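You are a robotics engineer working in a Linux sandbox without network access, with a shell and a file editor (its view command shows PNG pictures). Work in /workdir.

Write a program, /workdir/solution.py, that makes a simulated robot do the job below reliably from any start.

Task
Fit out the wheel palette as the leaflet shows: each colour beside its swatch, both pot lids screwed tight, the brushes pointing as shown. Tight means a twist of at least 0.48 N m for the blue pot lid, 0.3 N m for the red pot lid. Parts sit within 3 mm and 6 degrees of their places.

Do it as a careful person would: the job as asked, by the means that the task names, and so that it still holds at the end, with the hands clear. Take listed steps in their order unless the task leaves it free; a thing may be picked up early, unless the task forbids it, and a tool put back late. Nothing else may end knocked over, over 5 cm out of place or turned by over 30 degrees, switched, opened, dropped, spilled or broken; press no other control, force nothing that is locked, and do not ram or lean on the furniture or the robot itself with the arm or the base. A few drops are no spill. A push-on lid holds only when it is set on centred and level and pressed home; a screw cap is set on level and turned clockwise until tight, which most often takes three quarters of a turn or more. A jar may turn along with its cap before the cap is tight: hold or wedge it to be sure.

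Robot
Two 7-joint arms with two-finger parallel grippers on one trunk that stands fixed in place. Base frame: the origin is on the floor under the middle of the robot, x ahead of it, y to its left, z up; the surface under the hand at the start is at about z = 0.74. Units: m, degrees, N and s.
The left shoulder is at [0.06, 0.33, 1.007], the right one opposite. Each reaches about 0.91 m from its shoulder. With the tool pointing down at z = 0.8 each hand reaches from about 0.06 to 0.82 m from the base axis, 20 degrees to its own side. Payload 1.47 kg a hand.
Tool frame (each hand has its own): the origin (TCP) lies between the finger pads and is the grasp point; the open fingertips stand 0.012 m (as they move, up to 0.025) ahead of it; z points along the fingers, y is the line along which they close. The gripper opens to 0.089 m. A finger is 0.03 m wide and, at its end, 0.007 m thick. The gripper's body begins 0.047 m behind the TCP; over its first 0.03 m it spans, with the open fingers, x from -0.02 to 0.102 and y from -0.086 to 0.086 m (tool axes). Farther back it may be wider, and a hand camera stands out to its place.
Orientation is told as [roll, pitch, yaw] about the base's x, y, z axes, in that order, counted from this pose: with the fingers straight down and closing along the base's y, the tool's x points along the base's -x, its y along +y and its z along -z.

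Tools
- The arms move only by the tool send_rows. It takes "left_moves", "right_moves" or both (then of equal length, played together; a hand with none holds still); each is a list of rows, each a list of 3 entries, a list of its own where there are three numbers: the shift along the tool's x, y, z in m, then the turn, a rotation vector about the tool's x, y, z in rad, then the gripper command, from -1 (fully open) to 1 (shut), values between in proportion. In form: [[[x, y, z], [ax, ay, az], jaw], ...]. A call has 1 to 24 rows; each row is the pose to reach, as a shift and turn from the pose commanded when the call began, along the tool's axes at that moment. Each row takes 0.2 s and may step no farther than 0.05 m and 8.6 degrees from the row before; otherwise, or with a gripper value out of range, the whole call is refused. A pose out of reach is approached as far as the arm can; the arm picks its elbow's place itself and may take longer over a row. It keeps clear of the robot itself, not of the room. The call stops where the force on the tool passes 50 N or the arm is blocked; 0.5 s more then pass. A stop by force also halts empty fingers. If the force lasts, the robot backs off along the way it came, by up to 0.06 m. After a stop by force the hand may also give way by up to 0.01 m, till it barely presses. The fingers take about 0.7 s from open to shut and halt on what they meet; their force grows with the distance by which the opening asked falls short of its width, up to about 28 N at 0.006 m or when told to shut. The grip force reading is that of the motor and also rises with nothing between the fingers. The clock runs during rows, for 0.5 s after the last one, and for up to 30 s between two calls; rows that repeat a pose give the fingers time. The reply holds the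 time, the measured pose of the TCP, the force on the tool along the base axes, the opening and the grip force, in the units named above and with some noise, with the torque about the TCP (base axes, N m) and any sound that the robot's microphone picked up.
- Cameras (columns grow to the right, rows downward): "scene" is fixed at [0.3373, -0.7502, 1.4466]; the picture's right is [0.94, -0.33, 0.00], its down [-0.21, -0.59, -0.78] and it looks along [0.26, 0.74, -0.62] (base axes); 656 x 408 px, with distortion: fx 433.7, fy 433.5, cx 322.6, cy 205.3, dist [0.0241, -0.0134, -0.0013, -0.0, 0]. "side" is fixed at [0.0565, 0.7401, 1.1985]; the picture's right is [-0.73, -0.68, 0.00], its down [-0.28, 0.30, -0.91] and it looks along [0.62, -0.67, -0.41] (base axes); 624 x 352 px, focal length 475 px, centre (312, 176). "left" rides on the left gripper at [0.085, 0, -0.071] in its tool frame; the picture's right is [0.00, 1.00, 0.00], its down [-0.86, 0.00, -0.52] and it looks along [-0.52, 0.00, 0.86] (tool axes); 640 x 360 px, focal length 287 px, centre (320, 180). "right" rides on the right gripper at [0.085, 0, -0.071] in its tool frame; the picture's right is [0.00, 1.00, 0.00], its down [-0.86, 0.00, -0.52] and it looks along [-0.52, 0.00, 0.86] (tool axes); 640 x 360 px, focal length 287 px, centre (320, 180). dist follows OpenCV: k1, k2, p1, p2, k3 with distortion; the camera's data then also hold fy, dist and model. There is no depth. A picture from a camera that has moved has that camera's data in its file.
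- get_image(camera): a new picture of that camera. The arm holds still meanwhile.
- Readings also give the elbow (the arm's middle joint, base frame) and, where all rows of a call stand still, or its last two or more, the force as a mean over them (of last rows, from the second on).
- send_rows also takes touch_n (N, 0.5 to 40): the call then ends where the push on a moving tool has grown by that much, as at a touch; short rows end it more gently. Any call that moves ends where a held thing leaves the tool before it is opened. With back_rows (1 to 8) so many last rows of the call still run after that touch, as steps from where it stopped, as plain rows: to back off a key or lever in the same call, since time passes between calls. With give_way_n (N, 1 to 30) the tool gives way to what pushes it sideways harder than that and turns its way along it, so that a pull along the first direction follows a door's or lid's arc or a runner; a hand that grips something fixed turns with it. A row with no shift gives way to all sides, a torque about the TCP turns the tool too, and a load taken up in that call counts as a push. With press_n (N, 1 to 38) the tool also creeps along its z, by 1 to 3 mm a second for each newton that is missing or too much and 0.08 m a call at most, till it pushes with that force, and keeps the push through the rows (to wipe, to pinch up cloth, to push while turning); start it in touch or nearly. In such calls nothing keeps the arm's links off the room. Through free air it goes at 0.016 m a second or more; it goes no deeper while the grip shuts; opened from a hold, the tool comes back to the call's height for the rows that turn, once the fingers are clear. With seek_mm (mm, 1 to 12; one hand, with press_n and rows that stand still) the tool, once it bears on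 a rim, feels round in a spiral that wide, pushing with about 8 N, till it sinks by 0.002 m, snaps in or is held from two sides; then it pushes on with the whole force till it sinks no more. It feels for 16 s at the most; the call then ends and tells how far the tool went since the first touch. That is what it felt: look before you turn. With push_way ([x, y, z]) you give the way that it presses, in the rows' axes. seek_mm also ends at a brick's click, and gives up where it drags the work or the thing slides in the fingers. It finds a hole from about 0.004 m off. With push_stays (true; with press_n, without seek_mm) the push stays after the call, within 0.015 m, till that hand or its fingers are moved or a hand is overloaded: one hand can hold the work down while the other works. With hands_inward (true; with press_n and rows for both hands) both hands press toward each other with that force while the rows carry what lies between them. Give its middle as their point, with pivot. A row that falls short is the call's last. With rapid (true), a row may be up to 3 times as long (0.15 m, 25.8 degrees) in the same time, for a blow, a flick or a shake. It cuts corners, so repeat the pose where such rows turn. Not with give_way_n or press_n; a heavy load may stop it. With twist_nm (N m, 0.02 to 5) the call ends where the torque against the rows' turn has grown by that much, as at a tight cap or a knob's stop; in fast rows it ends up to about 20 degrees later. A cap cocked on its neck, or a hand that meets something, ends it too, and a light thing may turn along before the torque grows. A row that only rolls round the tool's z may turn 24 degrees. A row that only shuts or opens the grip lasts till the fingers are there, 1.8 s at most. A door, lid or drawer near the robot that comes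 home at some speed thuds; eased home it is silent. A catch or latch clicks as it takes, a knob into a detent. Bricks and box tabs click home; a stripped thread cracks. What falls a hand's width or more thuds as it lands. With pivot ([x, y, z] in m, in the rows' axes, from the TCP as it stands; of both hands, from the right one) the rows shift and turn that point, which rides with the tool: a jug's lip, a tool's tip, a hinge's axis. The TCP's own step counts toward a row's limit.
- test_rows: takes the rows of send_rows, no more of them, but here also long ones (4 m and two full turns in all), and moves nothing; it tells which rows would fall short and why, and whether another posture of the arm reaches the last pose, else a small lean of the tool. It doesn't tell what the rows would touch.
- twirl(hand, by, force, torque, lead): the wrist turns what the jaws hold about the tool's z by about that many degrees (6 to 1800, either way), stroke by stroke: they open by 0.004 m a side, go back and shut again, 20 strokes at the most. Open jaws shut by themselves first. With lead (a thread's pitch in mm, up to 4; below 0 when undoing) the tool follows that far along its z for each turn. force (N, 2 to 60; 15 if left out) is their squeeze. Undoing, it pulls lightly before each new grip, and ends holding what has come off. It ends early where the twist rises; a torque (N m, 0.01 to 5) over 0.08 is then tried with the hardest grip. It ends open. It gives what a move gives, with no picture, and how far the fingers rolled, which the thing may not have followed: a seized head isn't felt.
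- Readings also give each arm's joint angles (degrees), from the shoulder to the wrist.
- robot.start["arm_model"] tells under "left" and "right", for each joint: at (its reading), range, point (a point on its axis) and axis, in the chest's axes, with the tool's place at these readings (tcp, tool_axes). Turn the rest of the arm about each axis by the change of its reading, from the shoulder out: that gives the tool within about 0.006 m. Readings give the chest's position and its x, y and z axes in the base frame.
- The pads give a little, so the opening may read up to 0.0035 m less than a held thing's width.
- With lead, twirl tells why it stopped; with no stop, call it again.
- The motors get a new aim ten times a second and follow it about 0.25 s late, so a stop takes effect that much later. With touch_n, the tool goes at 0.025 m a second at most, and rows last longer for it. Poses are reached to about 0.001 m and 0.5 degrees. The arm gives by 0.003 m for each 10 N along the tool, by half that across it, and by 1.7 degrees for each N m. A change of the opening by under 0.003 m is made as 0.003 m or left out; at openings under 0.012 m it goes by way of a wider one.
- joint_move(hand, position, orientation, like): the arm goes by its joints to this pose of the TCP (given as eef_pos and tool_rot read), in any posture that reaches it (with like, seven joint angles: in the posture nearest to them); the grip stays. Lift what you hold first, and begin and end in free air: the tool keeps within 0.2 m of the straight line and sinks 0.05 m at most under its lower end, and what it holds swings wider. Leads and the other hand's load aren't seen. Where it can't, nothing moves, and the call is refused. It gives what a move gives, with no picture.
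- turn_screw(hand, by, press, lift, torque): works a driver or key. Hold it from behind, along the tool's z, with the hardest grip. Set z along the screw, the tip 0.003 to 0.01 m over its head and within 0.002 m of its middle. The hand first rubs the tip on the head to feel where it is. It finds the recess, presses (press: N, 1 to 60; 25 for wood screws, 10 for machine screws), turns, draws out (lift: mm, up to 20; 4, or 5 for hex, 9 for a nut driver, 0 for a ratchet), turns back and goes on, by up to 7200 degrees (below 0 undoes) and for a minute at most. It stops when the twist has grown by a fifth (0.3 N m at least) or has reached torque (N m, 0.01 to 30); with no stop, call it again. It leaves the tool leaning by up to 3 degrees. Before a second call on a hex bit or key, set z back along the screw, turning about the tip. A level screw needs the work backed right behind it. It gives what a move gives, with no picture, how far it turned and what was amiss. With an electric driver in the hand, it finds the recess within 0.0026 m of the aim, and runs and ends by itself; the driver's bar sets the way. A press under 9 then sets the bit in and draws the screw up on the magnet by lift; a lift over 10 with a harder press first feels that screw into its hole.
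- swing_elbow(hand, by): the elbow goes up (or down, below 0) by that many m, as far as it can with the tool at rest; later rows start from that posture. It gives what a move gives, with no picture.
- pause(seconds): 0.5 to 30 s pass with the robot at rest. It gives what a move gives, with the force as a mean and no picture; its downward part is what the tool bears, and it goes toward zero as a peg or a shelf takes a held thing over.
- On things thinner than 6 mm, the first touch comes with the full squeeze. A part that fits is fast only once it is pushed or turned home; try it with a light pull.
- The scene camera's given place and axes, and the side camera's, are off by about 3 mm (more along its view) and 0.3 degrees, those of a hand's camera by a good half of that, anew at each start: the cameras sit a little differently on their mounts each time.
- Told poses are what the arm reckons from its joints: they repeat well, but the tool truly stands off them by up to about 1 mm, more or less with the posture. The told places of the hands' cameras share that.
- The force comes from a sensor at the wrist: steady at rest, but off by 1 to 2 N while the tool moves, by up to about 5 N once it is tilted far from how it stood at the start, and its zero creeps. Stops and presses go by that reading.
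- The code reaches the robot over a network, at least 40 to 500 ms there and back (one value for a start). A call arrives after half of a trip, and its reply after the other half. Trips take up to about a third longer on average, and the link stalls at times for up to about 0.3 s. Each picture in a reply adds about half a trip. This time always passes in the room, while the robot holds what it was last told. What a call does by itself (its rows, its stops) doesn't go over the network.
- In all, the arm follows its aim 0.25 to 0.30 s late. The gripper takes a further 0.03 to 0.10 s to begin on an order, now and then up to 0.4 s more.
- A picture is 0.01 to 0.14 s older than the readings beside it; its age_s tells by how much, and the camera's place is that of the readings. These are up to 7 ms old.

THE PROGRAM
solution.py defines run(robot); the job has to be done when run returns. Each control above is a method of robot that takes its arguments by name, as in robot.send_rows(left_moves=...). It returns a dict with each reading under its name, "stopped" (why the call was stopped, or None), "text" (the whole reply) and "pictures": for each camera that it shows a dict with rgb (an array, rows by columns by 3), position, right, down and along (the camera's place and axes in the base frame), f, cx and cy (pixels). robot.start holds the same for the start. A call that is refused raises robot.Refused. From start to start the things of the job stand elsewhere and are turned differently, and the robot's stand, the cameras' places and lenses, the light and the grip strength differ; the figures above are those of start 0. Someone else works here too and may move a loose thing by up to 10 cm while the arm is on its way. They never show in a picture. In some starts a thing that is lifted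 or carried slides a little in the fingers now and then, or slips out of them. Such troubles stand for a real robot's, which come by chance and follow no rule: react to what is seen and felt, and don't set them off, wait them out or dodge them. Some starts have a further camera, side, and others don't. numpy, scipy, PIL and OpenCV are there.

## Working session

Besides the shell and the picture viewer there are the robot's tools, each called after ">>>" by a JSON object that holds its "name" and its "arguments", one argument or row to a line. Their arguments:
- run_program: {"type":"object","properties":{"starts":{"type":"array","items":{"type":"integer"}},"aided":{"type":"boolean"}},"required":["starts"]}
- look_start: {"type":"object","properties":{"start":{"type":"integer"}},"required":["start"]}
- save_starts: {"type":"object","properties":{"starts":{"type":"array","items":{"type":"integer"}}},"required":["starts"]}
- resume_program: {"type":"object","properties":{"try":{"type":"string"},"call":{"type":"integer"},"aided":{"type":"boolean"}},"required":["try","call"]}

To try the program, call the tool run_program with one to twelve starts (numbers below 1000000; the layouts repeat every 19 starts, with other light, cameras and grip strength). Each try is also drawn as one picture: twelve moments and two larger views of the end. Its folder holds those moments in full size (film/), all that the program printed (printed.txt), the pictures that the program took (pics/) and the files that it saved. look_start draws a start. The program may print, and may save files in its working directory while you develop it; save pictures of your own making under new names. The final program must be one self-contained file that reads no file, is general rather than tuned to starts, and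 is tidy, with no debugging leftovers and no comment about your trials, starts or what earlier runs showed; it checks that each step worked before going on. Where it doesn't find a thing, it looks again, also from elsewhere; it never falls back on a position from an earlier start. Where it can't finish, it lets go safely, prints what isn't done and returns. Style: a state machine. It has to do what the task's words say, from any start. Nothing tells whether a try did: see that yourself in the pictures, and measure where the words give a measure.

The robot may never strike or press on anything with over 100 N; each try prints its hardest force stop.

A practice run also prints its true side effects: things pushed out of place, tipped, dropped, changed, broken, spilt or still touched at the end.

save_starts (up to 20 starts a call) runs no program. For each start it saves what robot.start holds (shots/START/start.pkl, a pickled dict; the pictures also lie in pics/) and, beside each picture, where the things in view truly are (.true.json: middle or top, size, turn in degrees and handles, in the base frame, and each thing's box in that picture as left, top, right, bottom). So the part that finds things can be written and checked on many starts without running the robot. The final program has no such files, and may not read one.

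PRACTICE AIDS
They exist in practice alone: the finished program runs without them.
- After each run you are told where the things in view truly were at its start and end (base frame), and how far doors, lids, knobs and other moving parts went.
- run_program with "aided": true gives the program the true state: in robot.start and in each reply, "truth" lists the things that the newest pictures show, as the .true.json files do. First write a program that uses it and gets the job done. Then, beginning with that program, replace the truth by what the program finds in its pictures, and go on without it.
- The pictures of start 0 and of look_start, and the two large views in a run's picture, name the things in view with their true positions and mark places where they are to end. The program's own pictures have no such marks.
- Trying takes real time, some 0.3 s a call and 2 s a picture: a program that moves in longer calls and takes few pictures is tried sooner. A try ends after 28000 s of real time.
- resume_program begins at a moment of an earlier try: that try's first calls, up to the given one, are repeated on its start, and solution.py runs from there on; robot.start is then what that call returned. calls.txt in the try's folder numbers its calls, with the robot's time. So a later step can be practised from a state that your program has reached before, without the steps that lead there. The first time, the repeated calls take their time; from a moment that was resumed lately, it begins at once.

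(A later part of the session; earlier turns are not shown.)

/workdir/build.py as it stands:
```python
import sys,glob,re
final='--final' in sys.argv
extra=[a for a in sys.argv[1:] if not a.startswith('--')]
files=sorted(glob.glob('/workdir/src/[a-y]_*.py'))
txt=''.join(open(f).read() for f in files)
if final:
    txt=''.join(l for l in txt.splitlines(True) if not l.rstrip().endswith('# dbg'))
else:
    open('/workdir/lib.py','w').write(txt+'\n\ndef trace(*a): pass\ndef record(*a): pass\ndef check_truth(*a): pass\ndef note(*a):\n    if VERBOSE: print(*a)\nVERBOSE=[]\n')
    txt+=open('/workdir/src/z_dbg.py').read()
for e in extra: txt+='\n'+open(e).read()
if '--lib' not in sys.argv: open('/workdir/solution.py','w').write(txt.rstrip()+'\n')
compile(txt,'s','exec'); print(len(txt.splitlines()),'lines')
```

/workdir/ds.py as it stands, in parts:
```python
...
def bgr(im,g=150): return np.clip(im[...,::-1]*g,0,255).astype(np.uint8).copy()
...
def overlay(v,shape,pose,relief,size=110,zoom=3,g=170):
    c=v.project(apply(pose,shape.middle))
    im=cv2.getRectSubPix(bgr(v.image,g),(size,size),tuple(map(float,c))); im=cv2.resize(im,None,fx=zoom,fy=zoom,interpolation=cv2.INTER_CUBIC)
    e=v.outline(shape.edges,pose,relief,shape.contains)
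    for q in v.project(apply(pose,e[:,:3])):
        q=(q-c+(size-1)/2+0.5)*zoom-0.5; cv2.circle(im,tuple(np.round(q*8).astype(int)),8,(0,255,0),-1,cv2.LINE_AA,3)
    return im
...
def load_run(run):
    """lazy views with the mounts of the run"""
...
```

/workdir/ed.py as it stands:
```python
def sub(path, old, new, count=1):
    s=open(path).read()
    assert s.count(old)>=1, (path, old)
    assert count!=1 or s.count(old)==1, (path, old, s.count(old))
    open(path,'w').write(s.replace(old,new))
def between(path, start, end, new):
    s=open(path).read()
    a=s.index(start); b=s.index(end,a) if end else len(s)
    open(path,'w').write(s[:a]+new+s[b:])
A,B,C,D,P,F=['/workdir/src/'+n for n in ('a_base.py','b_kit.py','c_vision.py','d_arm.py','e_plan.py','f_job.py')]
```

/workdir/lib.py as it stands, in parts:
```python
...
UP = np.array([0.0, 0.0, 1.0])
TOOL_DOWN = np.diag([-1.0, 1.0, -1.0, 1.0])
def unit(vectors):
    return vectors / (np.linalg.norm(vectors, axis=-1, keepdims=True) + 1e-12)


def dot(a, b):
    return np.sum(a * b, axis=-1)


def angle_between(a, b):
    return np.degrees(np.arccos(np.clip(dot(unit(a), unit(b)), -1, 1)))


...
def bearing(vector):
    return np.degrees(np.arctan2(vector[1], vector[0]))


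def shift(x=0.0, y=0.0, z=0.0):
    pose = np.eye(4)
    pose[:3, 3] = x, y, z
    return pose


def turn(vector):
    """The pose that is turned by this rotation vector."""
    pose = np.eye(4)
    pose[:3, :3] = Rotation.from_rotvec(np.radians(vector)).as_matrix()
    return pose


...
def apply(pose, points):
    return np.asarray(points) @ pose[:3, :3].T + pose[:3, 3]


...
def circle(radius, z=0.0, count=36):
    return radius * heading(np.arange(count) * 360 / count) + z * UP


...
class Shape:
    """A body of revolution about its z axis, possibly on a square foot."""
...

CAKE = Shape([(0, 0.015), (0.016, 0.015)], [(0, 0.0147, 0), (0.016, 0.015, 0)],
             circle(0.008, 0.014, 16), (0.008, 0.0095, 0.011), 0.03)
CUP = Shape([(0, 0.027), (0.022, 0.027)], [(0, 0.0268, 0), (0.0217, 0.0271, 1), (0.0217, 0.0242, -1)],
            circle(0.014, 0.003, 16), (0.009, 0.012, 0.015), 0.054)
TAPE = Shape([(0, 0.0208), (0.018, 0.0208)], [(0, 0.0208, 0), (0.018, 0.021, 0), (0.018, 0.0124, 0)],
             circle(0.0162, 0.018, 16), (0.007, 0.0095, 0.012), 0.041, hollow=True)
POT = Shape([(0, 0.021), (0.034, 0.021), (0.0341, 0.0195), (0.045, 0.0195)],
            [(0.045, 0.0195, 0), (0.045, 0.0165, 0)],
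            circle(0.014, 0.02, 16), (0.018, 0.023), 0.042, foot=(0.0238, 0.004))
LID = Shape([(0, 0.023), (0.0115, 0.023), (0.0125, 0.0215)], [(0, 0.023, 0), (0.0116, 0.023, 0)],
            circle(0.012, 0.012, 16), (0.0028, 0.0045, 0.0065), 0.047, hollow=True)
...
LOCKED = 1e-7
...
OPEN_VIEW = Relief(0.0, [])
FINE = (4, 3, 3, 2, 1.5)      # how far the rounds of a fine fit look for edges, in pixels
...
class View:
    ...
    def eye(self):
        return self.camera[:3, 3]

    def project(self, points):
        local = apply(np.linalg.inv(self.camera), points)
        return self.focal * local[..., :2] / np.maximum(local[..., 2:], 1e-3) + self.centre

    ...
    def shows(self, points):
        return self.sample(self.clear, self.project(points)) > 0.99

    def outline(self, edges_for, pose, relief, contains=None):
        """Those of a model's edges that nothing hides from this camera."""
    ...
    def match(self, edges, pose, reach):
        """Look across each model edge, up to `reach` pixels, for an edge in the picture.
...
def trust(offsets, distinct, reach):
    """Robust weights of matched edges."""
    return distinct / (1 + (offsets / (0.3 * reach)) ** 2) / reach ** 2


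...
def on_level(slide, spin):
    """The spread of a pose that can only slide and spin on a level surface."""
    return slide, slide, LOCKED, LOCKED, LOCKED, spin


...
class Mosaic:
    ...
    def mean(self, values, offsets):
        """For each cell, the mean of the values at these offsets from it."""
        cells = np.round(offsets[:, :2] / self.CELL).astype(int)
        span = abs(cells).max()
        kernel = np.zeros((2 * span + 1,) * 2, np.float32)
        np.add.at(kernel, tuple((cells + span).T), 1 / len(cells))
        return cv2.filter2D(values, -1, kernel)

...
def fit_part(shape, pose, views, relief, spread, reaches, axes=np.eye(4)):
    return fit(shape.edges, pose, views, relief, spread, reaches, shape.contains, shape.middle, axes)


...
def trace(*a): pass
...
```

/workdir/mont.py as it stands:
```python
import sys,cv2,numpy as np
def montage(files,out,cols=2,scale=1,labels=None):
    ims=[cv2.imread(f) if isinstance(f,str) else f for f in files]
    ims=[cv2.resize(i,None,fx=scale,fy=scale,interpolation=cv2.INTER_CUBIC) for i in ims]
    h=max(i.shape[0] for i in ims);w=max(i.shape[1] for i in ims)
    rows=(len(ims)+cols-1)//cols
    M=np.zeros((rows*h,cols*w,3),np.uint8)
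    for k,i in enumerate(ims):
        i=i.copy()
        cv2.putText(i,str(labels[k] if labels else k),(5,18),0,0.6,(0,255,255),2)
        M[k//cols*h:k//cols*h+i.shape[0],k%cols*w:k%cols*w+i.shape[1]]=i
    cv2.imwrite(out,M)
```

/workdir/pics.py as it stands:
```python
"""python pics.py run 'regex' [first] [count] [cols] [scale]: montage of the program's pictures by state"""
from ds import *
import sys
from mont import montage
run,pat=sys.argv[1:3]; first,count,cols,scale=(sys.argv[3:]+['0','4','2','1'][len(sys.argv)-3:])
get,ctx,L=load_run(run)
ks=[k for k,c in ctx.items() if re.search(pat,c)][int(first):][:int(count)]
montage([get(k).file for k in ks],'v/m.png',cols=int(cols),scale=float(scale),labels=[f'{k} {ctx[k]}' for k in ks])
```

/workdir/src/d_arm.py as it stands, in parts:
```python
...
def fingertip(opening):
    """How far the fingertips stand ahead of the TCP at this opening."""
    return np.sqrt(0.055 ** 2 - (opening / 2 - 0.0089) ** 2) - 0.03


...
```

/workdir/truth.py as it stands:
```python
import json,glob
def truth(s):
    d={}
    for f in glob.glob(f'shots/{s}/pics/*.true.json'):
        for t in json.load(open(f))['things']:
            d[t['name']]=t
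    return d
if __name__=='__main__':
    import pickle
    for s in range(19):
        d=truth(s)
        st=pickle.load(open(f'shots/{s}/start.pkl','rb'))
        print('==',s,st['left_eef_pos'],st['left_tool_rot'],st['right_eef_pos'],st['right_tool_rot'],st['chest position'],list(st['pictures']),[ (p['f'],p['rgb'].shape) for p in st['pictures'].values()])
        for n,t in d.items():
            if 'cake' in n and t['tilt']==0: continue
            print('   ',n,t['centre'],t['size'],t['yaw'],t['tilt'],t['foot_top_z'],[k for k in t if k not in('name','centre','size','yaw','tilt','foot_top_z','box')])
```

View /workdir/v/m.png

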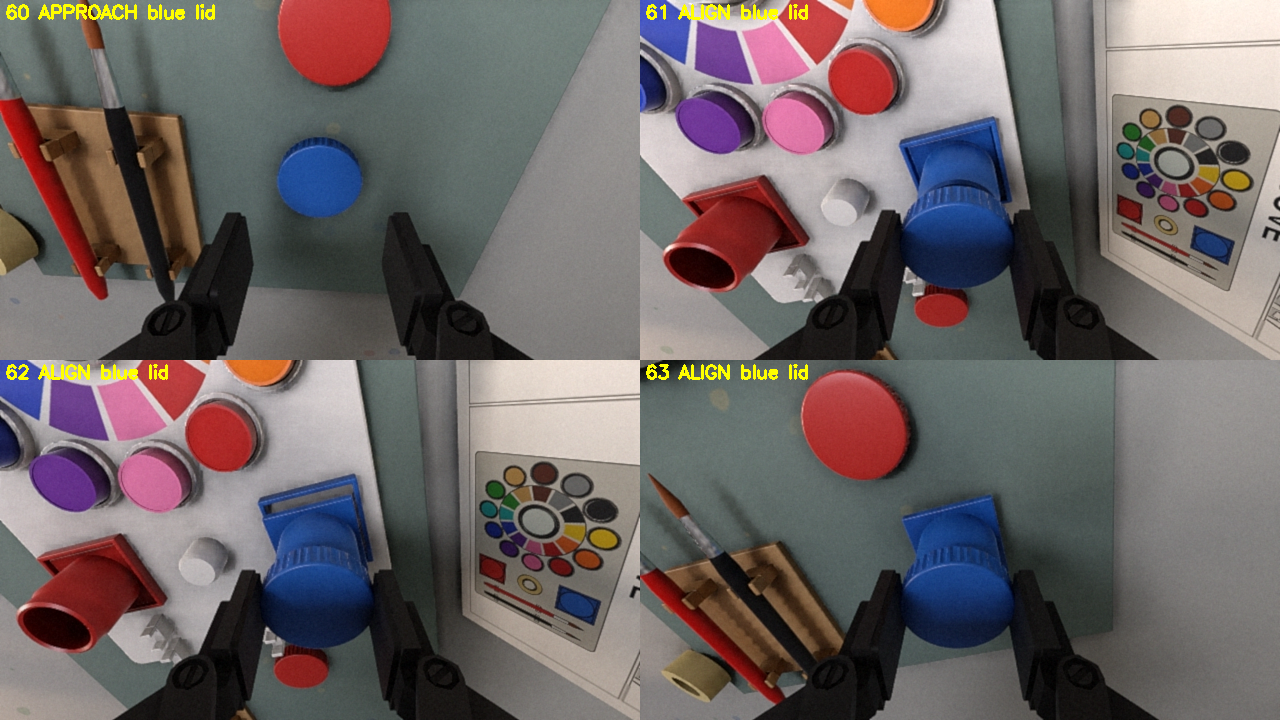

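```bash
cd /workdir && cat > t20.py <<'E'
import re,glob,sys,numpy as np
np.set_printoptions(precision=2,suppress=True,linewidth=200)
num=r'-?\d+\.?\d*(?:e-?\d+)?'
S={}
for run in sorted(sum([glob.glob(f'runs/{a}*') for a in sys.argv[1:]],[])):
    L=open(run+'/trace.txt').read().replace('np.float64','').splitlines(); st=None; fresh=False
    for i,l in enumerate(L):
        if l[:1].isupper():
            st=l
            if l.startswith('GRASP'): fresh=True
        if l.startswith('   held') and 'brush' not in st:
            v=np.array([float(x) for x in re.findall(num,l)]); t=[float(x) for x in re.findall(num,L[i+1])] if 'TRUTH' in L[i+1] else None
            kind=st.split()[-1]
            if fresh: S.setdefault(kind,[]).append(v)
            if abs(v[1])>1.6 or (v[6]-v[0]>0.15 and kind!='lid') or (t and max(map(abs,t[:3]))>1.3) or (t and t[4]>2):
                print(run[5:],st,'' if fresh else 'again',v[[0,1]],v[[6,7,9,10]],t)
            fresh=False
for k,v in S.items(): print(k,len(v),np.median(v,0)[[0,1,6,7,9,10]],np.std(v,0)[[1,7,9,10,5]])
E
python t20.py 013 015; grep -n -A14 'GRASP red cake' runs/015_start23/trace.txt | tail -15 | cut -c1-190; OMP_NUM_THREADS=1 python pics.py runs/015_start23 'red cake' 2 4
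```

```text
013_start16 ALIGN yellow cake  [0.77 0.  ] [ 0.77  0.5  -0.6  -0.2 ] [0.3, -2.3, 0.3, 0.0, 0.0]
013_start16 ALIGN pink cake  [ 0.55 -0.6 ] [ 0.61  0.6  -1.9   1.1 ] [-0.1, -0.9, 1.6, 0.0, 3.0]
013_start16 ALIGN green cake  [0.68 0.3 ] [ 0.7  1.  -0.7 -0.6] [0.6, -2.2, -0.5, 0.0, 0.0]
013_start16 ALIGN brown cake  [ 0.64 -0.2 ] [ 0.69  1.1  -1.2  -0.2 ] [0.0, -1.9, 0.7, 0.0, 0.0]
013_start16 ALIGN grey cake  [0.59 0.8 ] [  0.78   4.3   -7.2  -12.5 ] [-0.3, 4.2, -6.4, 12.0, 1.0]
013_start16 ALIGN grey cake again [ 0.65 -0.3 ] [ 0.66 -0.2   0.2  -0.1 ] [-0.0, 2.8, -7.6, 0.0, 13.0]
013_start16 ALIGN grey cake  [ 0.6 -0.5] [ 0.64  0.8  -1.6  -0.2 ] [0.3, -1.7, -0.0, 0.0, 0.0]
013_start16 ALIGN beige cake  [0.79 1.  ] [ 0.8  1.2 -0.2  0.2] [0.4, -1.7, 0.2, 0.0, 0.0]
013_start16 ALIGN black cake  [0.76 0.2 ] [ 0.77  0.9  -0.7  -0.5 ] [-0.3, -2.0, 0.4, 0.0, 0.0]
013_start16 ALIGN mixing cup  [ 0.65 -0.  ] [ 0.66  0.1  -0.2  -0.4 ] [0.4, -1.5, 0.2, 0.0, 0.0]
013_start16 ALIGN tape roll  [0.64 0.3 ] [ 0.8 -1.1  1.5  0.2] [-1.6, -0.2, 2.0, 0.0, 0.0]
013_start16 ALIGN tape roll again [ 0.77 -0.2 ] [ 0.77  0.1  -0.3  -0.1 ] [-1.6, -0.5, 1.4, 0.0, 0.0]
013_start3 ALIGN beige cake  [ 0.56 -1.4 ] [ 0.62  0.3  -1.7  -0.7 ] [-1.2, -0.8, 2.2, 0.0, 1.0]
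013_start8 ALIGN teal cake  [0.68 1.8 ] [ 0.67  2.2  -0.7  -0.3 ] [0.7, 0.2, 0.5, 0.0, 1.0]
015_start13 ALIGN tape roll  [ 0.82 -0.6 ] [ 0.82 -0.5  -0.1   0.  ] [-1.4, 0.3, 0.7, 0.0, 0.0]
015_start17 ALIGN red cake  [0.63 0.2 ] [ 0.86  3.   -1.7  -0.3 ] [2.5, 0.5, -1.9, 1.0, 0.0]
015_start18 ALIGN red cake  [ 0.62 -0.  ] [ 0.82  4.   -2.2  -2.3 ] [3.0, 1.3, -1.3, 2.0, 2.0]
015_start18 ALIGN purple cake  [ 0.67 -0.9 ] [ 0.73  1.2  -1.6  -0.4 ] [0.7, 1.5, -0.1, 0.0, 0.0]
015_start18 ALIGN black cake  [0.66 2.4 ] [ 0.77  3.6  -0.7  -4.8 ] [0.5, 0.1, -0.6, 3.0, 5.0]
015_start18 ALIGN grey cake  [0.6 0.2] [ 0.61  0.7  -0.6  -0.1 ] [0.4, 1.7, -0.2, 0.0, 0.0]
015_start18 ALIGN brown cake  [0.69 1.  ] [ 0.73  1.8  -0.8  -0.5 ] [1.0, 1.6, -0.4, 0.0, 0.0]
015_start18 ALIGN mixing cup  [0.58 0.4 ] [ 0.59  0.3   0.2  -0.  ] [1.7, -0.3, -0.3, 0.0, 0.0]
015_start18 ALIGN blue pot  [0.73 0.9 ] [ 0.74  0.7   0.3  -0.2 ] [1.4, -1.0, -0.9, 0.0, 0.0, 0.1, 0.0]
015_start18 ALIGN blue pot again [ 0.73 -0.5 ] [ 0.74 -0.3  -0.3  -0.2 ] [1.4, -1.1, -0.5, 0.0, 1.0, 89.5, 0.0]
015_start18 ALIGN tape roll  [0.79 0.6 ] [0.81 0.   0.6  0.2 ] [1.6, -0.6, -0.3, 0.0, 0.0]
015_start2 ALIGN yellow cake  [0.77 0.  ] [ 0.78  0.1  -0.1  -0.6 ] [-0.2, 2.4, 0.2, 0.0, 0.0]
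015_start2 ALIGN orange cake  [0.8 0.8] [  0.85   4.4   -8.3  -12.3 ] [0.2, 0.9, 0.5, 0.0, 3.0]
015_start2 ALIGN orange cake  [ 0.67 -0.4 ] [ 0.71 -0.1  -0.4  -1.1 ] [-0.2, 1.9, 0.3, 0.0, 0.0]
015_start2 ALIGN red cake  [ 0.75 -2.  ] [ 0.8 -1.5 -0.6 -0.5] [0.1, 2.1, 0.5, 0.0, 0.0]
015_start2 ALIGN pink cake  [ 0.16 -0.1 ] [ 0.73 -2.3  -1.4  -0.4 ] [-1.0, 1.6, -1.5, 0.0, 0.0]
015_start2 ALIGN purple cake  [ 0.83 -0.  ] [ 0.85  0.4  -0.6  -0.4 ] [0.0, 2.6, 0.0, 0.0, 0.0]
015_start2 ALIGN green cake  [ 0.74 -1.8 ] [ 0.77 -1.3  -0.6  -0.6 ] [-0.6, 1.4, -0.1, 0.0, 0.0]
015_start2 ALIGN black cake  [ 0.84 -1.8 ] [ 0.87 -1.1  -0.8  -0.6 ] [-0.7, 2.4, 0.4, 0.0, 0.0]
015_start2 ALIGN mixing cup  [0.53 0.8 ] [ 0.57  0.5   0.6  -0.2 ] [0.0, 1.9, 0.0, 0.0, 0.0]
015_start2 ALIGN blue pot  [0.53 0.  ] [ 0.58  0.1   0.   -0.5 ] [-0.4, 1.4, 0.2, 0.0, 0.0, 89.3, 1.0]
015_start2 ALIGN blue pot again [ 0.73 -0.1 ] [ 0.74 -0.2   0.2  -0.4 ] [0.8, 1.4, 0.7, 0.0, 0.0, 2.3, 2.0]
015_start2 ALIGN blue pot  [ 0.72 -0.1 ] [ 0.78  0.7  -0.7  -0.3 ] [0.0, 2.7, 0.5, 0.0, 0.0, 1.0, 0.0]
015_start2 ALIGN blue pot again [0.72 0.4 ] [ 0.72  0.6  -0.1  -0.1 ] [-0.1, 1.7, 0.5, 0.0, 1.0, 89.6, 89.0]
015_start2 ALIGN tape roll  [0.9 0.9] [ 0.9  0.8  0.1 -1.2] [-0.4, 2.0, 0.5, 1.0, 2.0]
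015_start20 ALIGN black cake  [ 0.72 -0.5 ] [ 0.82  0.2  -1.7   3.  ] [1.0, -0.2, 0.2, 2.0, 4.0]
015_start20 ALIGN tape roll  [0.78 1.9 ] [0.84 0.9  1.   0.4 ] [0.7, -0.6, -0.2, 0.0, 0.0]
015_start23 ALIGN green cake  [ 0.55 -0.9 ] [ 0.88  1.6  -3.6  -0.3 ] [1.5, 1.1, -1.0, 0.0, 0.0]
015_start28 ALIGN orange cake  [ 0.85 -1.1 ] [ 0.85 -1.1   0.    1.4 ] [0.1, -1.5, 0.3, 1.0, 2.0]
015_start5 ALIGN brown cake  [0.69 2.4 ] [ 0.71  3.2  -0.1  -0.4 ] [-1.4, -1.4, -0.2, 0.0, 1.0]
015_start5 ALIGN blue pot  [ 0.58 -0.7 ] [ 0.74 -0.4  -0.4  -0.9 ] [0.1, -0.6, 0.5, 0.0, 0.0, 0.3, 0.0]
cake 182 [ 0.74  0.1   0.78  0.9  -0.9  -0.3 ] [0.65 1.13 1.43 2.69 0.  ]
cup 14 [ 0.61  0.15  0.65  0.3  -0.05 -0.3 ] [0.44 0.56 0.86 0.37 0.  ]
pot 29 [ 0.66  0.2   0.71  0.4  -0.1  -0.4 ] [0.47 0.48 0.35 0.35 0.79]
lid 29 [ 0.62 -0.2   0.74 -0.8   1.1   0.1 ] [0.45 1.1  1.3  1.04 0.  ]
roll 14 [ 0.76  0.1   0.79 -0.35  0.55  0.3 ] [0.64 0.67 0.51 0.48 0.  ]
208:GRASP red cake
209-    172.1 r n3 [0.6538, 0.0966, 0.8306] [-0.3, 10.1, -140.0] miss [-0.7 -0.   1.3] 0.3 F[-0.1, -0.5, 0.3] M[0.08, 0.0, 0.0] w0.0405 0.1 st0.616 j6 78.7/55 j7 -28.9/-5 j5 78.9   
210-    174.6 r n3 [0.6542, 0.0967, 0.7844] [0.1, 10.2, -140.0] miss [-0.3  0.1  0.3] 0.2 F[0.0, 0.0, 0.5] M[0.0, 0.01, 0.0] w0.0405 0.1 st0.613 j6 73.9/50 j7 -29.7/-5 j5 79.7 {'touch_n': 5.
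211-    175.7 r n1 [0.654, 0.097, 0.7845] [0.1, 10.2, -139.9] miss [-0.5  0.4  0.4] 0.2 F[-0.3, -0.2, 0.4] M[0.04, -0.03, 0.0] w0.0297 28.3 st0.613 j6 73.9/50 j7 -29.7/-5 j5 79.7   
212-CARRY red cake
213-    176.9 r n2 [0.6541, 0.0968, 0.8402] [0.1, 10.2, -139.9] miss [-0.4  0.2  0.7] 0.2 F[-0.2, 0.0, -0.2] M[0.0, -0.03, -0.01] w0.0297 27.9 st0.616 j6 79.2/56 j7 -28.6/-5 j5 78.4   
214-    179.1 r n9 [0.6643, -0.2155, 0.8406] [0.0, 10.1, -105.0] miss [-0.4 -0.2  1.1] 0.1 F[0.4, -0.1, -0.2] M[0.02, 0.05, 0.01] w0.0 20.5 st0.527 j6 83.3/49 j7 -103.9/-76 j5 76.9  stopped 
215-LOST red cake
216-    180.1 r n1 [0.6643, -0.2154, 0.8406] [0.0, 10.0, -105.0] miss [0.  0.1 0. ] 0.1 F[-0.2, 0.2, -0.2] M[-0.02, -0.03, -0.01] w0.0348 0.0 st0.527 j6 83.2/49 j7 -103.9/-76 j5 76.9   
217-SEARCH red cake
218-    180.9 r n1 [0.6641, -0.2153, 0.8583] [0.0, 10.0, -105.0] miss [-0.2  0.2 -0.6] 0.1 F[-0.1, -0.2, 0.1] M[0.04, -0.01, -0.01] w0.0348 0.1 st0.529 j6 84.3/52 j7 -103.2/-75 j5 75.3   
219-    183.8 r n11 [0.6715, -0.2195, 0.9205] [0.0, 0.1, -39.8] miss [0.4 0.3 0.3] 0.1 F[0.1, 0.2, 0.1] M[-0.04, 0.02, -0.01] w0.0884 0.1 st0.569 j6 88.9/67 j7 -159.6/-130 j5 61.1   
220-  picture 24 right
221-    187.7 r n15 [0.6579, -0.2203, 0.9197] [0.2, 0.0, -139.5] miss [-0.3 -0.3 -0.5] 0.2 F[0.1, -0.2, 0.3] M[0.03, 0.02, -0.01] w0.0884 0.0 st0.555 j6 93.8/65 j7 -63.4/-30 j5 68.7   
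222-  picture 25 right
```

View /workdir/v/m.png

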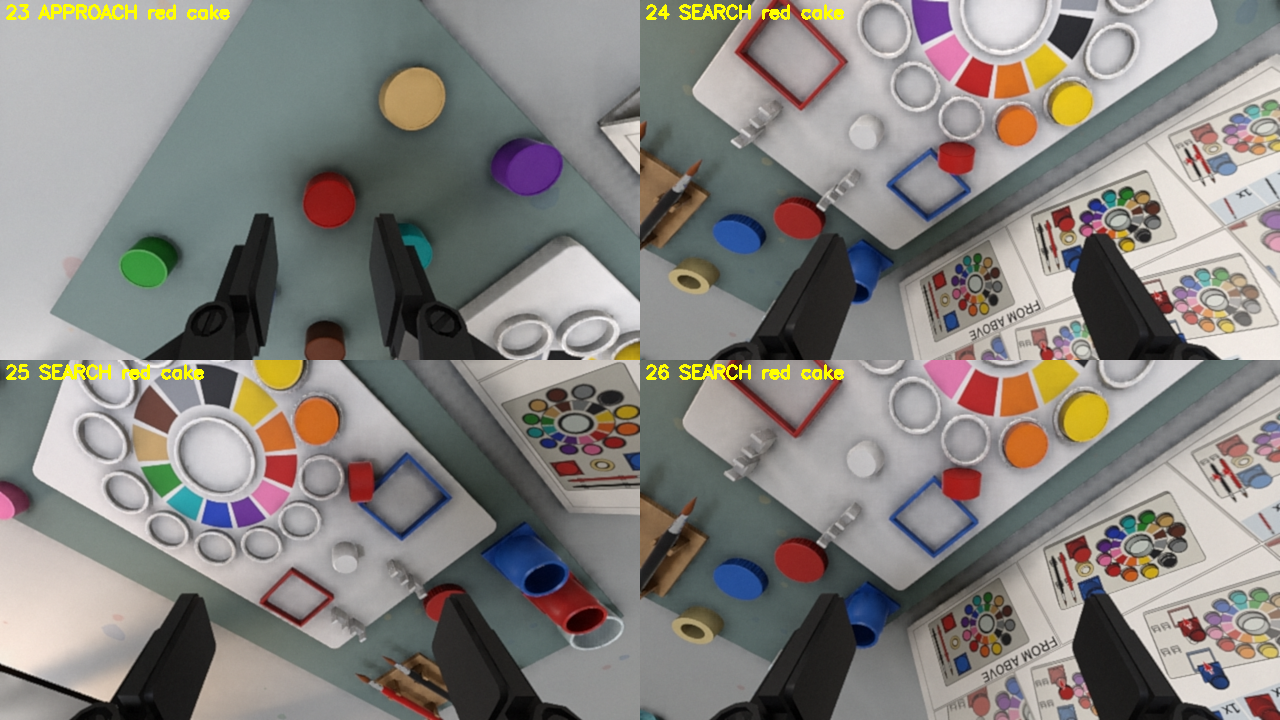

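```bash
cd /workdir && export OMP_NUM_THREADS=1 OPENBLAS_NUM_THREADS=1 && grep -n 'leaves\|left the\|no longer' runs/015_start23/trace.txt | cut -c150-400 | head -3; cat > t21.py <<'E'
from ds import *
from mont import montage
import sys
SH={'cake':CAKE,'cup':CUP,'pot':POT,'lid':LID,'roll':TAPE}
def held_views(runs):
    """first ALIGN picture of each upright grasp, with the part's nominal pose in the fingers"""
    out=[]
    for run in runs:
        get,ctx,L=load_run(run); T=open(run+'/trace.txt').read().splitlines(); gz=None; st=''
        for i,l in enumerate(T):
            if l[:1].isupper(): st=l
            if st.startswith('APPROACH'):
                m=re.match(r'\s+picture (\d+)',l)
                if m: ka=int(m.group(1))
            m=re.match(r"\s+\S+ [lr] n1 \[(\S+), (\S+), (\S+)\] \[(\S+), (\S+), (\S+)\]",l)
            if m and st.startswith('GRASP'): g=np.array(m.groups(),float); gz=shift(*g[:3])@turn(Rotation.from_euler('xyz',g[3:],degrees=True).as_rotvec(degrees=True))@TOOL_DOWN
            m=re.match(r'\s+picture (\d+)',l)
            if m and st.startswith('ALIGN') and gz is not None:
                kind=st.split()[-1]
                if kind in SH: out.append((run,st[6:],kind,get,ka,int(m.group(1)),gz))
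                gz=None
    return out
def nominal(item):
    run,name,kind,get,ka,k,gz=item; sh=SH[kind]; va,v=get(ka),get(k)
    if angle_between(gz[:3,2],-UP)>12 or angle_between(v.tool[:3,2],-UP)>12: return None
    tip=apply(gz,(0,0,fingertip(sh.grip_width)))
    if tip[2]<0.7535+0.012*(kind=='pot')-0.004*(kind=='lid'): return None
    lean=np.degrees(np.arcsin(gz[2,0]))
    p=shift(tip[0],tip[1],0.748)
    p,q=fit_part(sh,p,[va],OPEN_VIEW,on_level(0.005,LOCKED),(10,8,6)+FINE) if kind!='pot' else (p,1)
    if q<0.6: return None
    h=np.linalg.inv(gz)@p; h[1,3]=0
    return v,v.tool@h,va,p
if __name__=='__main__':
    H=held_views(['runs/015_start20','runs/015_start12','runs/013_start8']); ims=[]
    for kind,n in (('cake',4),('lid',4),('roll',2),('cup',2)):
        c=0
        for it in H:
            if it[2]==kind and c<n:
                r=nominal(it)
                if r: c+=1; ims.append(overlay(r[0],SH[kind],r[1],OPEN_VIEW,size=int(SH[kind].radius*6400),zoom=420/int(SH[kind].radius*6400),g=190))
    montage(ims,'v/m.png',cols=4)
E
python t21.py
```

```text
6 83.3/49 j7 -103.9/-76 j5 76.9  stopped in row 9 (right hand): the held thing left the tool; the commanded pose is now the measured one 
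```

View /workdir/v/m.png

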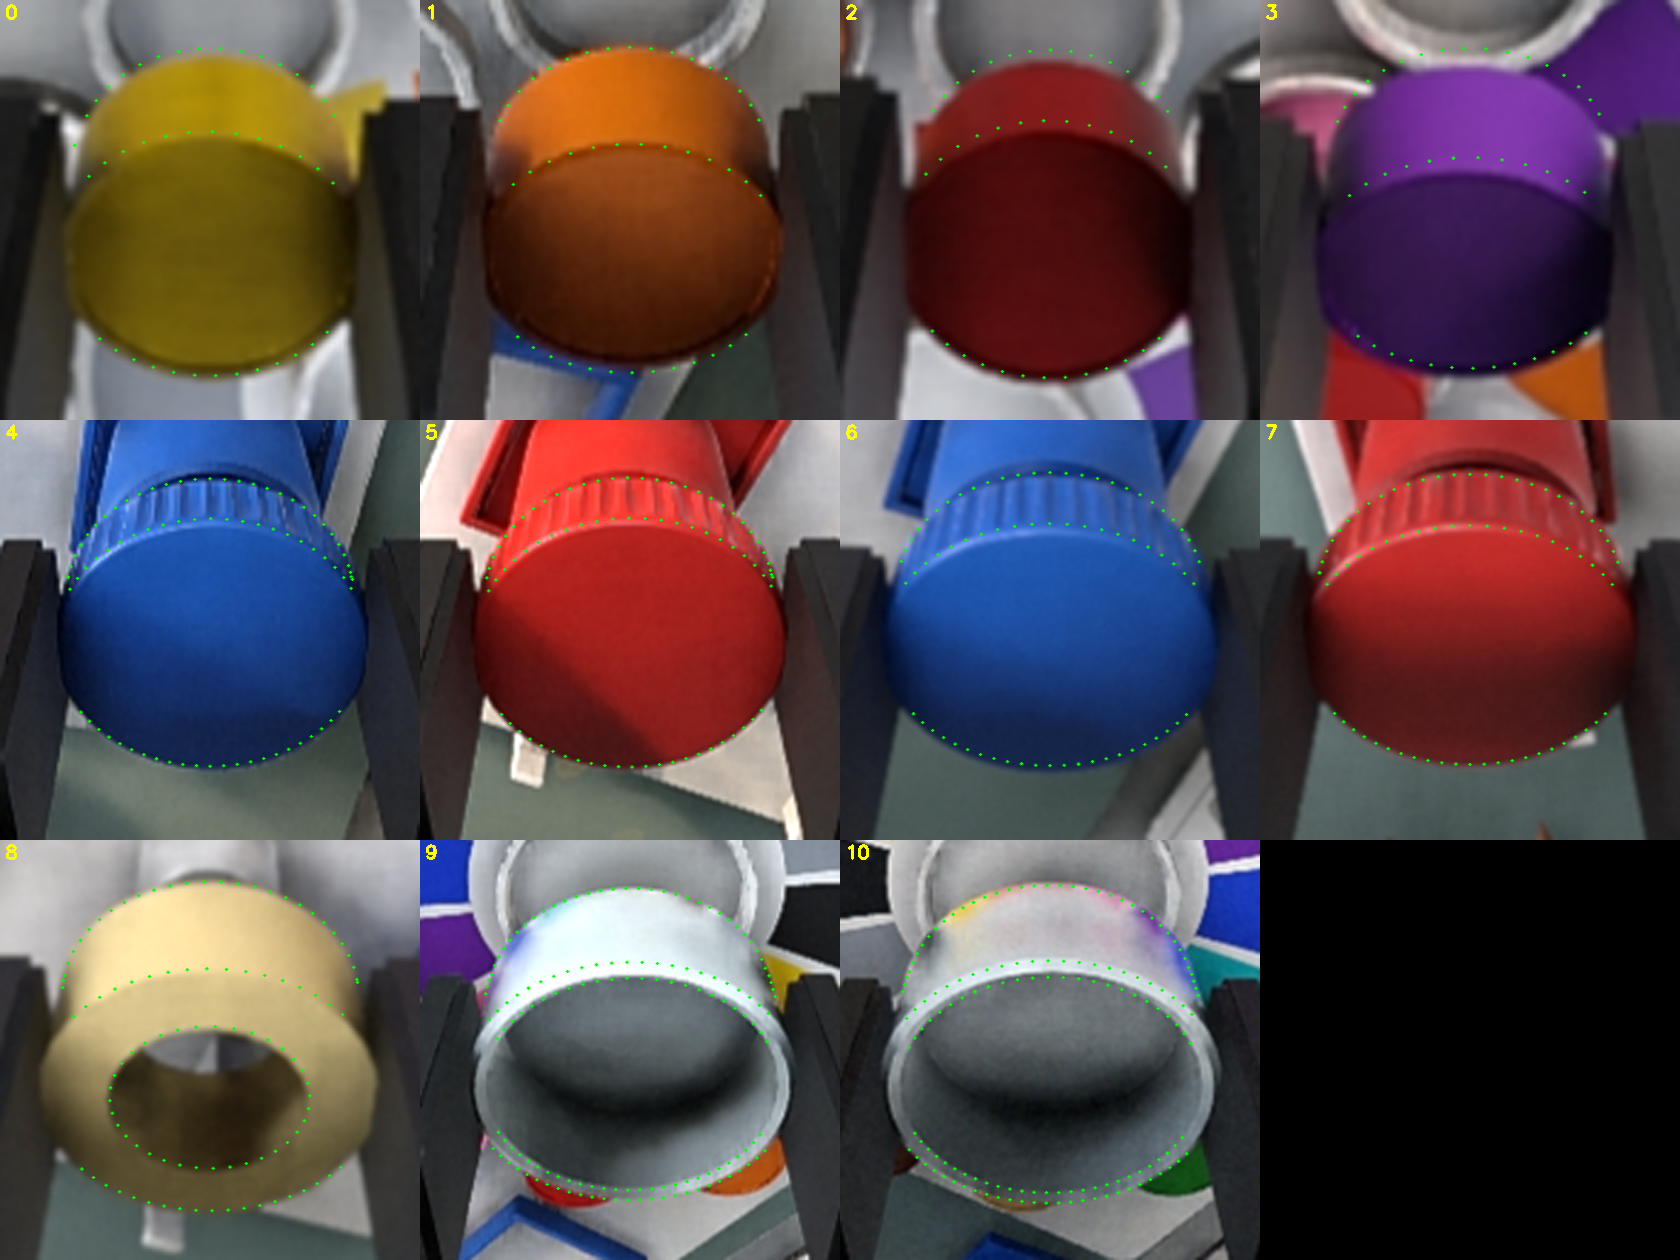

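```bash
cd /workdir && export OMP_NUM_THREADS=1 OPENBLAS_NUM_THREADS=1 && cat > t22.py <<'E'
from t21 import *
import copy
H=held_views(sorted(glob.glob('runs/015*'))+['runs/013_start8','runs/013_start3'])
def calib(kind,items,rims):
    sh=copy.copy(SH[kind]); rims=np.array(rims,float); sh.contains=SH[kind].contains
    for it in range(4):
        sh.rims=[tuple(r) for r in rims]; n=len(rims); N=np.eye(2*n)/0.002**2; b=np.zeros(2*n); Q=[[],[]]; R={}
        for v,p,va,pa in items:
            for j,(view,pose) in enumerate(((v,p),(va,pa))):
                pose,q=fit_part(sh,pose,[view],OPEN_VIEW,on_level(0.002,LOCKED),FINE); Q[j].append(q)
                if q<0.45: continue
                e=view.outline(sh.edges,pose,OPEN_VIEW,sh.contains); e=e[abs(e[:,5])<0.1]
                P,g,o,d=view.match(e,pose,2); rad=np.hypot(e[:,0],e[:,1]); out=unit(e[:,:3]*(1,1,0))@pose[:3,:3].T
                idx=np.argmin(abs(e[:,2,None]-rims[:,0])+abs(rad[:,None]-rims[:,1]),1)
                A=np.zeros((len(e),2*n)); A[np.arange(len(e)),2*idx]=g[:,2]; A[np.arange(len(e)),2*idx+1]=dot(g,out)
                w=trust(o,d,2); Bm=g[:,:2]; Pj=np.eye(len(e))-Bm@np.linalg.solve((Bm.T*w)@Bm,Bm.T*w)
                N+=(A.T*w)@Pj@A; b+=(A.T*w)@Pj@o
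                front=dot(out,view.eye-pose[:3,3])>0
                for k in range(n):
                    for f in (0,1):
                        m=(idx==k)&(front==f)&(d>0.5)&(abs(dot(out,unit((view.eye-pose[:3,3])*(1,1,0))))>0.6)
                        if m.sum()>2: R.setdefault((j,k,f),[]).append(np.median(o[m]/dot(g,out)[m])*1e3)
        if it in(0,3): print(kind,np.round(rims[:,:2]*1e3,2).tolist(),'q held %.3f table %.3f'%tuple(np.mean(q) for q in Q),{('ht'[k[0]]+str(k[1])+'bf'[k[2]]):round(float(np.median(x)),2) for k,x in sorted(R.items())})
        rims[:,:2]+=np.linalg.solve(N,b).reshape(-1,2); rims[0,0]=0
for kind in sys.argv[1:]:
    items=[r for r in (nominal(it) for it in [it for it in H if it[2]==kind][::3 if kind=='cake' else 1]) if r]
    print(len(items)); 
    if kind=='lid': SH[kind].r=SH[kind].r-0.001
    if kind=='cake': SH[kind].r=SH[kind].r-0.0007
    calib(kind,items,SH[kind].rims)
E
time python t22.py cake lid roll cup
```

```text
36
cake [[0.0, 14.7], [16.0, 15.0]] q held 0.766 table 0.762 {'h0f': -0.23, 'h1b': -0.18, 'h1f': 0.02, 't0f': -0.04, 't1b': 0.03, 't1f': 0.02}
cake [[0.0, 15.15], [14.55, 15.18]] q held 0.712 table 0.759 {'h0f': 0.25, 'h1b': 0.14, 'h1f': -0.18, 't0f': 0.16, 't1b': 0.13, 't1f': -0.1}
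21
lid [[0.0, 23.0], [11.6, 23.0]] q held 0.615 table 0.709 {'h0f': 0.07, 'h1b': 0.55, 'h1f': 0.07, 't0f': 0.02, 't1b': 0.56, 't1f': 0.08}
lid [[0.0, 23.41], [11.84, 23.27]] q held 0.703 table 0.783 {'h0f': -0.17, 'h1b': -0.08, 'h1f': 0.1, 't0f': -0.21, 't1b': -0.04, 't1f': 0.05}
4
roll [[0.0, 20.8], [18.0, 21.0], [18.0, 12.4]] q held 0.762 table 0.828 {'h0f': 0.15, 'h1b': 0.07, 'h1f': 0.01, 'h2b': 0.21, 'h2f': -0.02, 't0f': 0.17, 't1b': 0.11, 't1f': 0.04, 't2b': 0.11, 't2f': -0.04}
roll [[0.0, 21.07], [17.97, 21.06], [18.04, 12.44]] q held 0.787 table 0.839 {'h0f': -0.03, 'h1b': -0.01, 'h1f': 0.02, 'h2b': 0.02, 'h2f': 0.03, 't0f': -0.04, 't1b': 0.02, 't1f': 0.02, 't2b': -0.05, 't2f': -0.02}
10
cup [[0.0, 26.8], [21.7, 27.1], [21.7, 24.2]] q held 0.622 table 0.746 {'h0f': -0.07, 'h1b': 0.41, 'h1f': -0.0, 'h2b': 0.11, 'h2f': 0.43, 't0f': -0.09, 't1b': -0.29, 't1f': -0.06, 't2b': -0.1, 't2f': -0.13}
cup [[0.0, 26.46], [23.2, 26.76], [23.06, 23.78]] q held 0.546 table 0.762 {'h0f': -0.79, 'h1b': 0.05, 'h1f': 0.01, 'h2b': 0.04, 'h2f': 0.49, 't0f': -0.25, 't1b': -0.34, 't1f': 0.01, 't2b': 0.06, 't2f': -0.02}
real	0m8.854s
user	0m7.743s
sys	0m0.953s
```

```bash
cd /workdir && export OMP_NUM_THREADS=1 OPENBLAS_NUM_THREADS=1 && python - <<'E'
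from ds import *
from mont import montage
get,ctx,L=load_run('runs/015_start23')
c=np.array([0.6847,-0.2362,0.777]); out=[]
for k in ctx:
    if k>23:
        v=get(k)
        if v.shows(c+circle(0.02,count=6)).all():
            d=v.eye-c; out.append((np.linalg.norm(d),bearing(d),k,v))
print(get(24).truth['red colour cake'])
ims=[];lab=[]
for lo in range(-180,180,45):
    s=sorted([o for o in out if lo<=o[1]<lo+45],key=lambda o:o[0])[:1]
    for d,b,k,v in s:
        n=int(0.06*287/d); ims.append(cv2.resize(cv2.getRectSubPix(bgr(v.image,200),(n,n),tuple(map(float,v.project(c)))),(360,360),interpolation=cv2.INTER_CUBIC)); lab.append(f'{k} {b:.0f} {d:.2f}')
montage(ims,'v/m.png',cols=4,labels=lab)
E
```

```text
{'name': 'red colour cake', 'centre': [0.684, -0.236, 0.777], 'size': [0.03, 0.03, 0.016], 'yaw': 45.0, 'tilt': 90, 'foot_top_z': [0.756, 0.798]}
```

View /workdir/v/m.png

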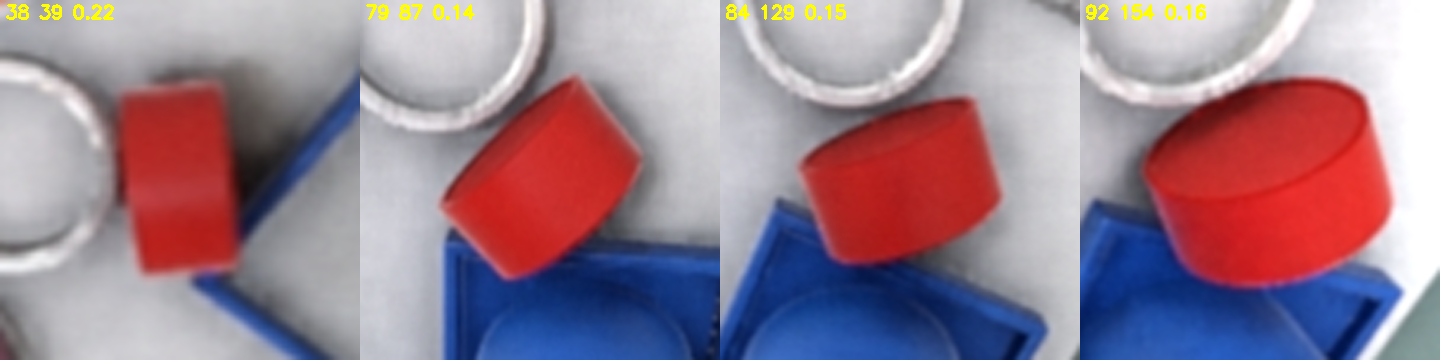

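```bash
cd /workdir && export OMP_NUM_THREADS=1 OPENBLAS_NUM_THREADS=1 && python - <<'E'
from ed import *
between(B,"CAKE = Shape(","CUP = Shape(",'''CAKE = Shape([(0, 0.015), (0.016, 0.015)], [(0, 0.01455, 0), (0.0159, 0.01495, 0)],
             circle(0.008, 0.014, 16), (0.008, 0.0095, 0.011), 0.03)
''')
sub(B,"TAPE = Shape([(0, 0.0208), (0.018, 0.0208)], [(0, 0.0208, 0), (0.018, 0.021, 0), (0.018, 0.0124, 0)],","TAPE = Shape([(0, 0.021), (0.018, 0.021)], [(0, 0.021, 0), (0.018, 0.021, 0), (0.018, 0.0124, 0)],")
sub(B,"LID = Shape([(0, 0.023), (0.0115, 0.023), (0.0125, 0.0215)], [(0, 0.023, 0), (0.0116, 0.023, 0)],","LID = Shape([(0, 0.0233), (0.0125, 0.0233)], [(0, 0.0233, 0), (0.0119, 0.0233, 0)],")
E
python build.py --lib; cat > t23.py <<'E'
from t21 import *
num=r'-?\d+\.?\d*(?:e-?\d+)?'
for run in sorted(glob.glob('runs/015*'))+sorted(glob.glob('runs/013*')):
    T=open(run+'/trace.txt').read().replace('np.float64','').splitlines(); rows=[]
    for it in held_views([run]):
        if it[2]!='cake': continue
        r=nominal(it)
        if not r: continue
        v,p=r[:2]; i=next(i for i,l in enumerate(T) if l.startswith(f'  picture {it[5]} '))
        seq=[]; 
        for l in T[i:]:
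            if l.startswith(('RELEASE','SET_A','CARRY')): break
            if l.startswith('   gap'): seq.append([float(x) for x in re.findall(num,l)])
        if not any(l.startswith('   palette') for l in T[i:i+5]) or not seq or seq[-1][0]>2.2: continue
        across=unit(v.tool[:3,1]*(1,1,0)); ax=np.eye(4); ax[:3,:3]=np.column_stack([np.cross(across,UP),across,UP])
        f,q=fit_part(CAKE,p,[v],OPEN_VIEW,(0.002,0.002,LOCKED,LOCKED,LOCKED,LOCKED),FINE,ax)
        rows.append((v.side[0],(f-p)[:3,3]@across*1e3,*(np.append(seq[-1][1:],0)@ax[:3,:3])[:2],len(seq)))
    for s in 'lr':
        R=np.array([r[1:] for r in rows if r[0]==s])
        if len(R): print(run[5:],s,len(R),'free across %.2f+-%.2f'%(R[:,0].mean(),R[:,0].std()),'needed (along, across)',[np.round(r[1:3],1).tolist() for r in R if r[3]>1])
E
python t23.py
```

```text
1664 lines
015_start12 l 1 free across 0.13+-0.00 needed (along, across) []
015_start12 r 4 free across -0.05+-0.19 needed (along, across) []
015_start13 l 6 free across 0.56+-0.15 needed (along, across) []
015_start13 r 1 free across -0.15+-0.00 needed (along, across) []
015_start17 l 7 free across -0.27+-0.33 needed (along, across) [[-0.5, 0.5]]
015_start18 l 4 free across -0.75+-0.10 needed (along, across) [[0.3, 0.7], [-0.5, 0.4], [-0.2, 0.7]]
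015_start2 l 5 free across 0.23+-0.33 needed (along, across) []
015_start2 r 7 free across 0.31+-0.09 needed (along, across) []
015_start20 l 8 free across -0.16+-0.31 needed (along, across) [[-1.1, 0.5], [-0.4, -0.1]]
015_start20 r 1 free across 0.09+-0.00 needed (along, across) []
015_start23 l 3 free across -0.31+-0.29 needed (along, across) [[0.4, 0.6], [0.2, 0.6]]
015_start23 r 3 free across 0.33+-0.12 needed (along, across) []
015_start28 l 7 free across -0.14+-0.27 needed (along, across) [[0.1, 0.1]]
015_start28 r 3 free across -0.35+-0.04 needed (along, across) [[0.6, 0.3]]
015_start44 l 12 free across 0.02+-0.41 needed (along, across) [[-0.5, 0.3]]
015_start5 l 10 free across 0.25+-0.31 needed (along, across) [[0.2, -0.1], [0.7, -0.0]]
013_start11 l 8 free across -0.15+-0.22 needed (along, across) [[-0.3, 0.8], [-0.8, 0.5]]
013_start16 l 4 free across -0.18+-0.36 needed (along, across) [[0.8, 0.0], [0.1, 0.0]]
013_start16 r 5 free across 0.42+-0.11 needed (along, across) [[-0.4, -0.5]]
013_start3 l 8 free across 0.26+-0.47 needed (along, across) [[-0.5, -0.7]]
013_start8 l 5 free across -0.22+-0.43 needed (along, across) []
013_start8 r 2 free across -0.06+-0.25 needed (along, across) []
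```

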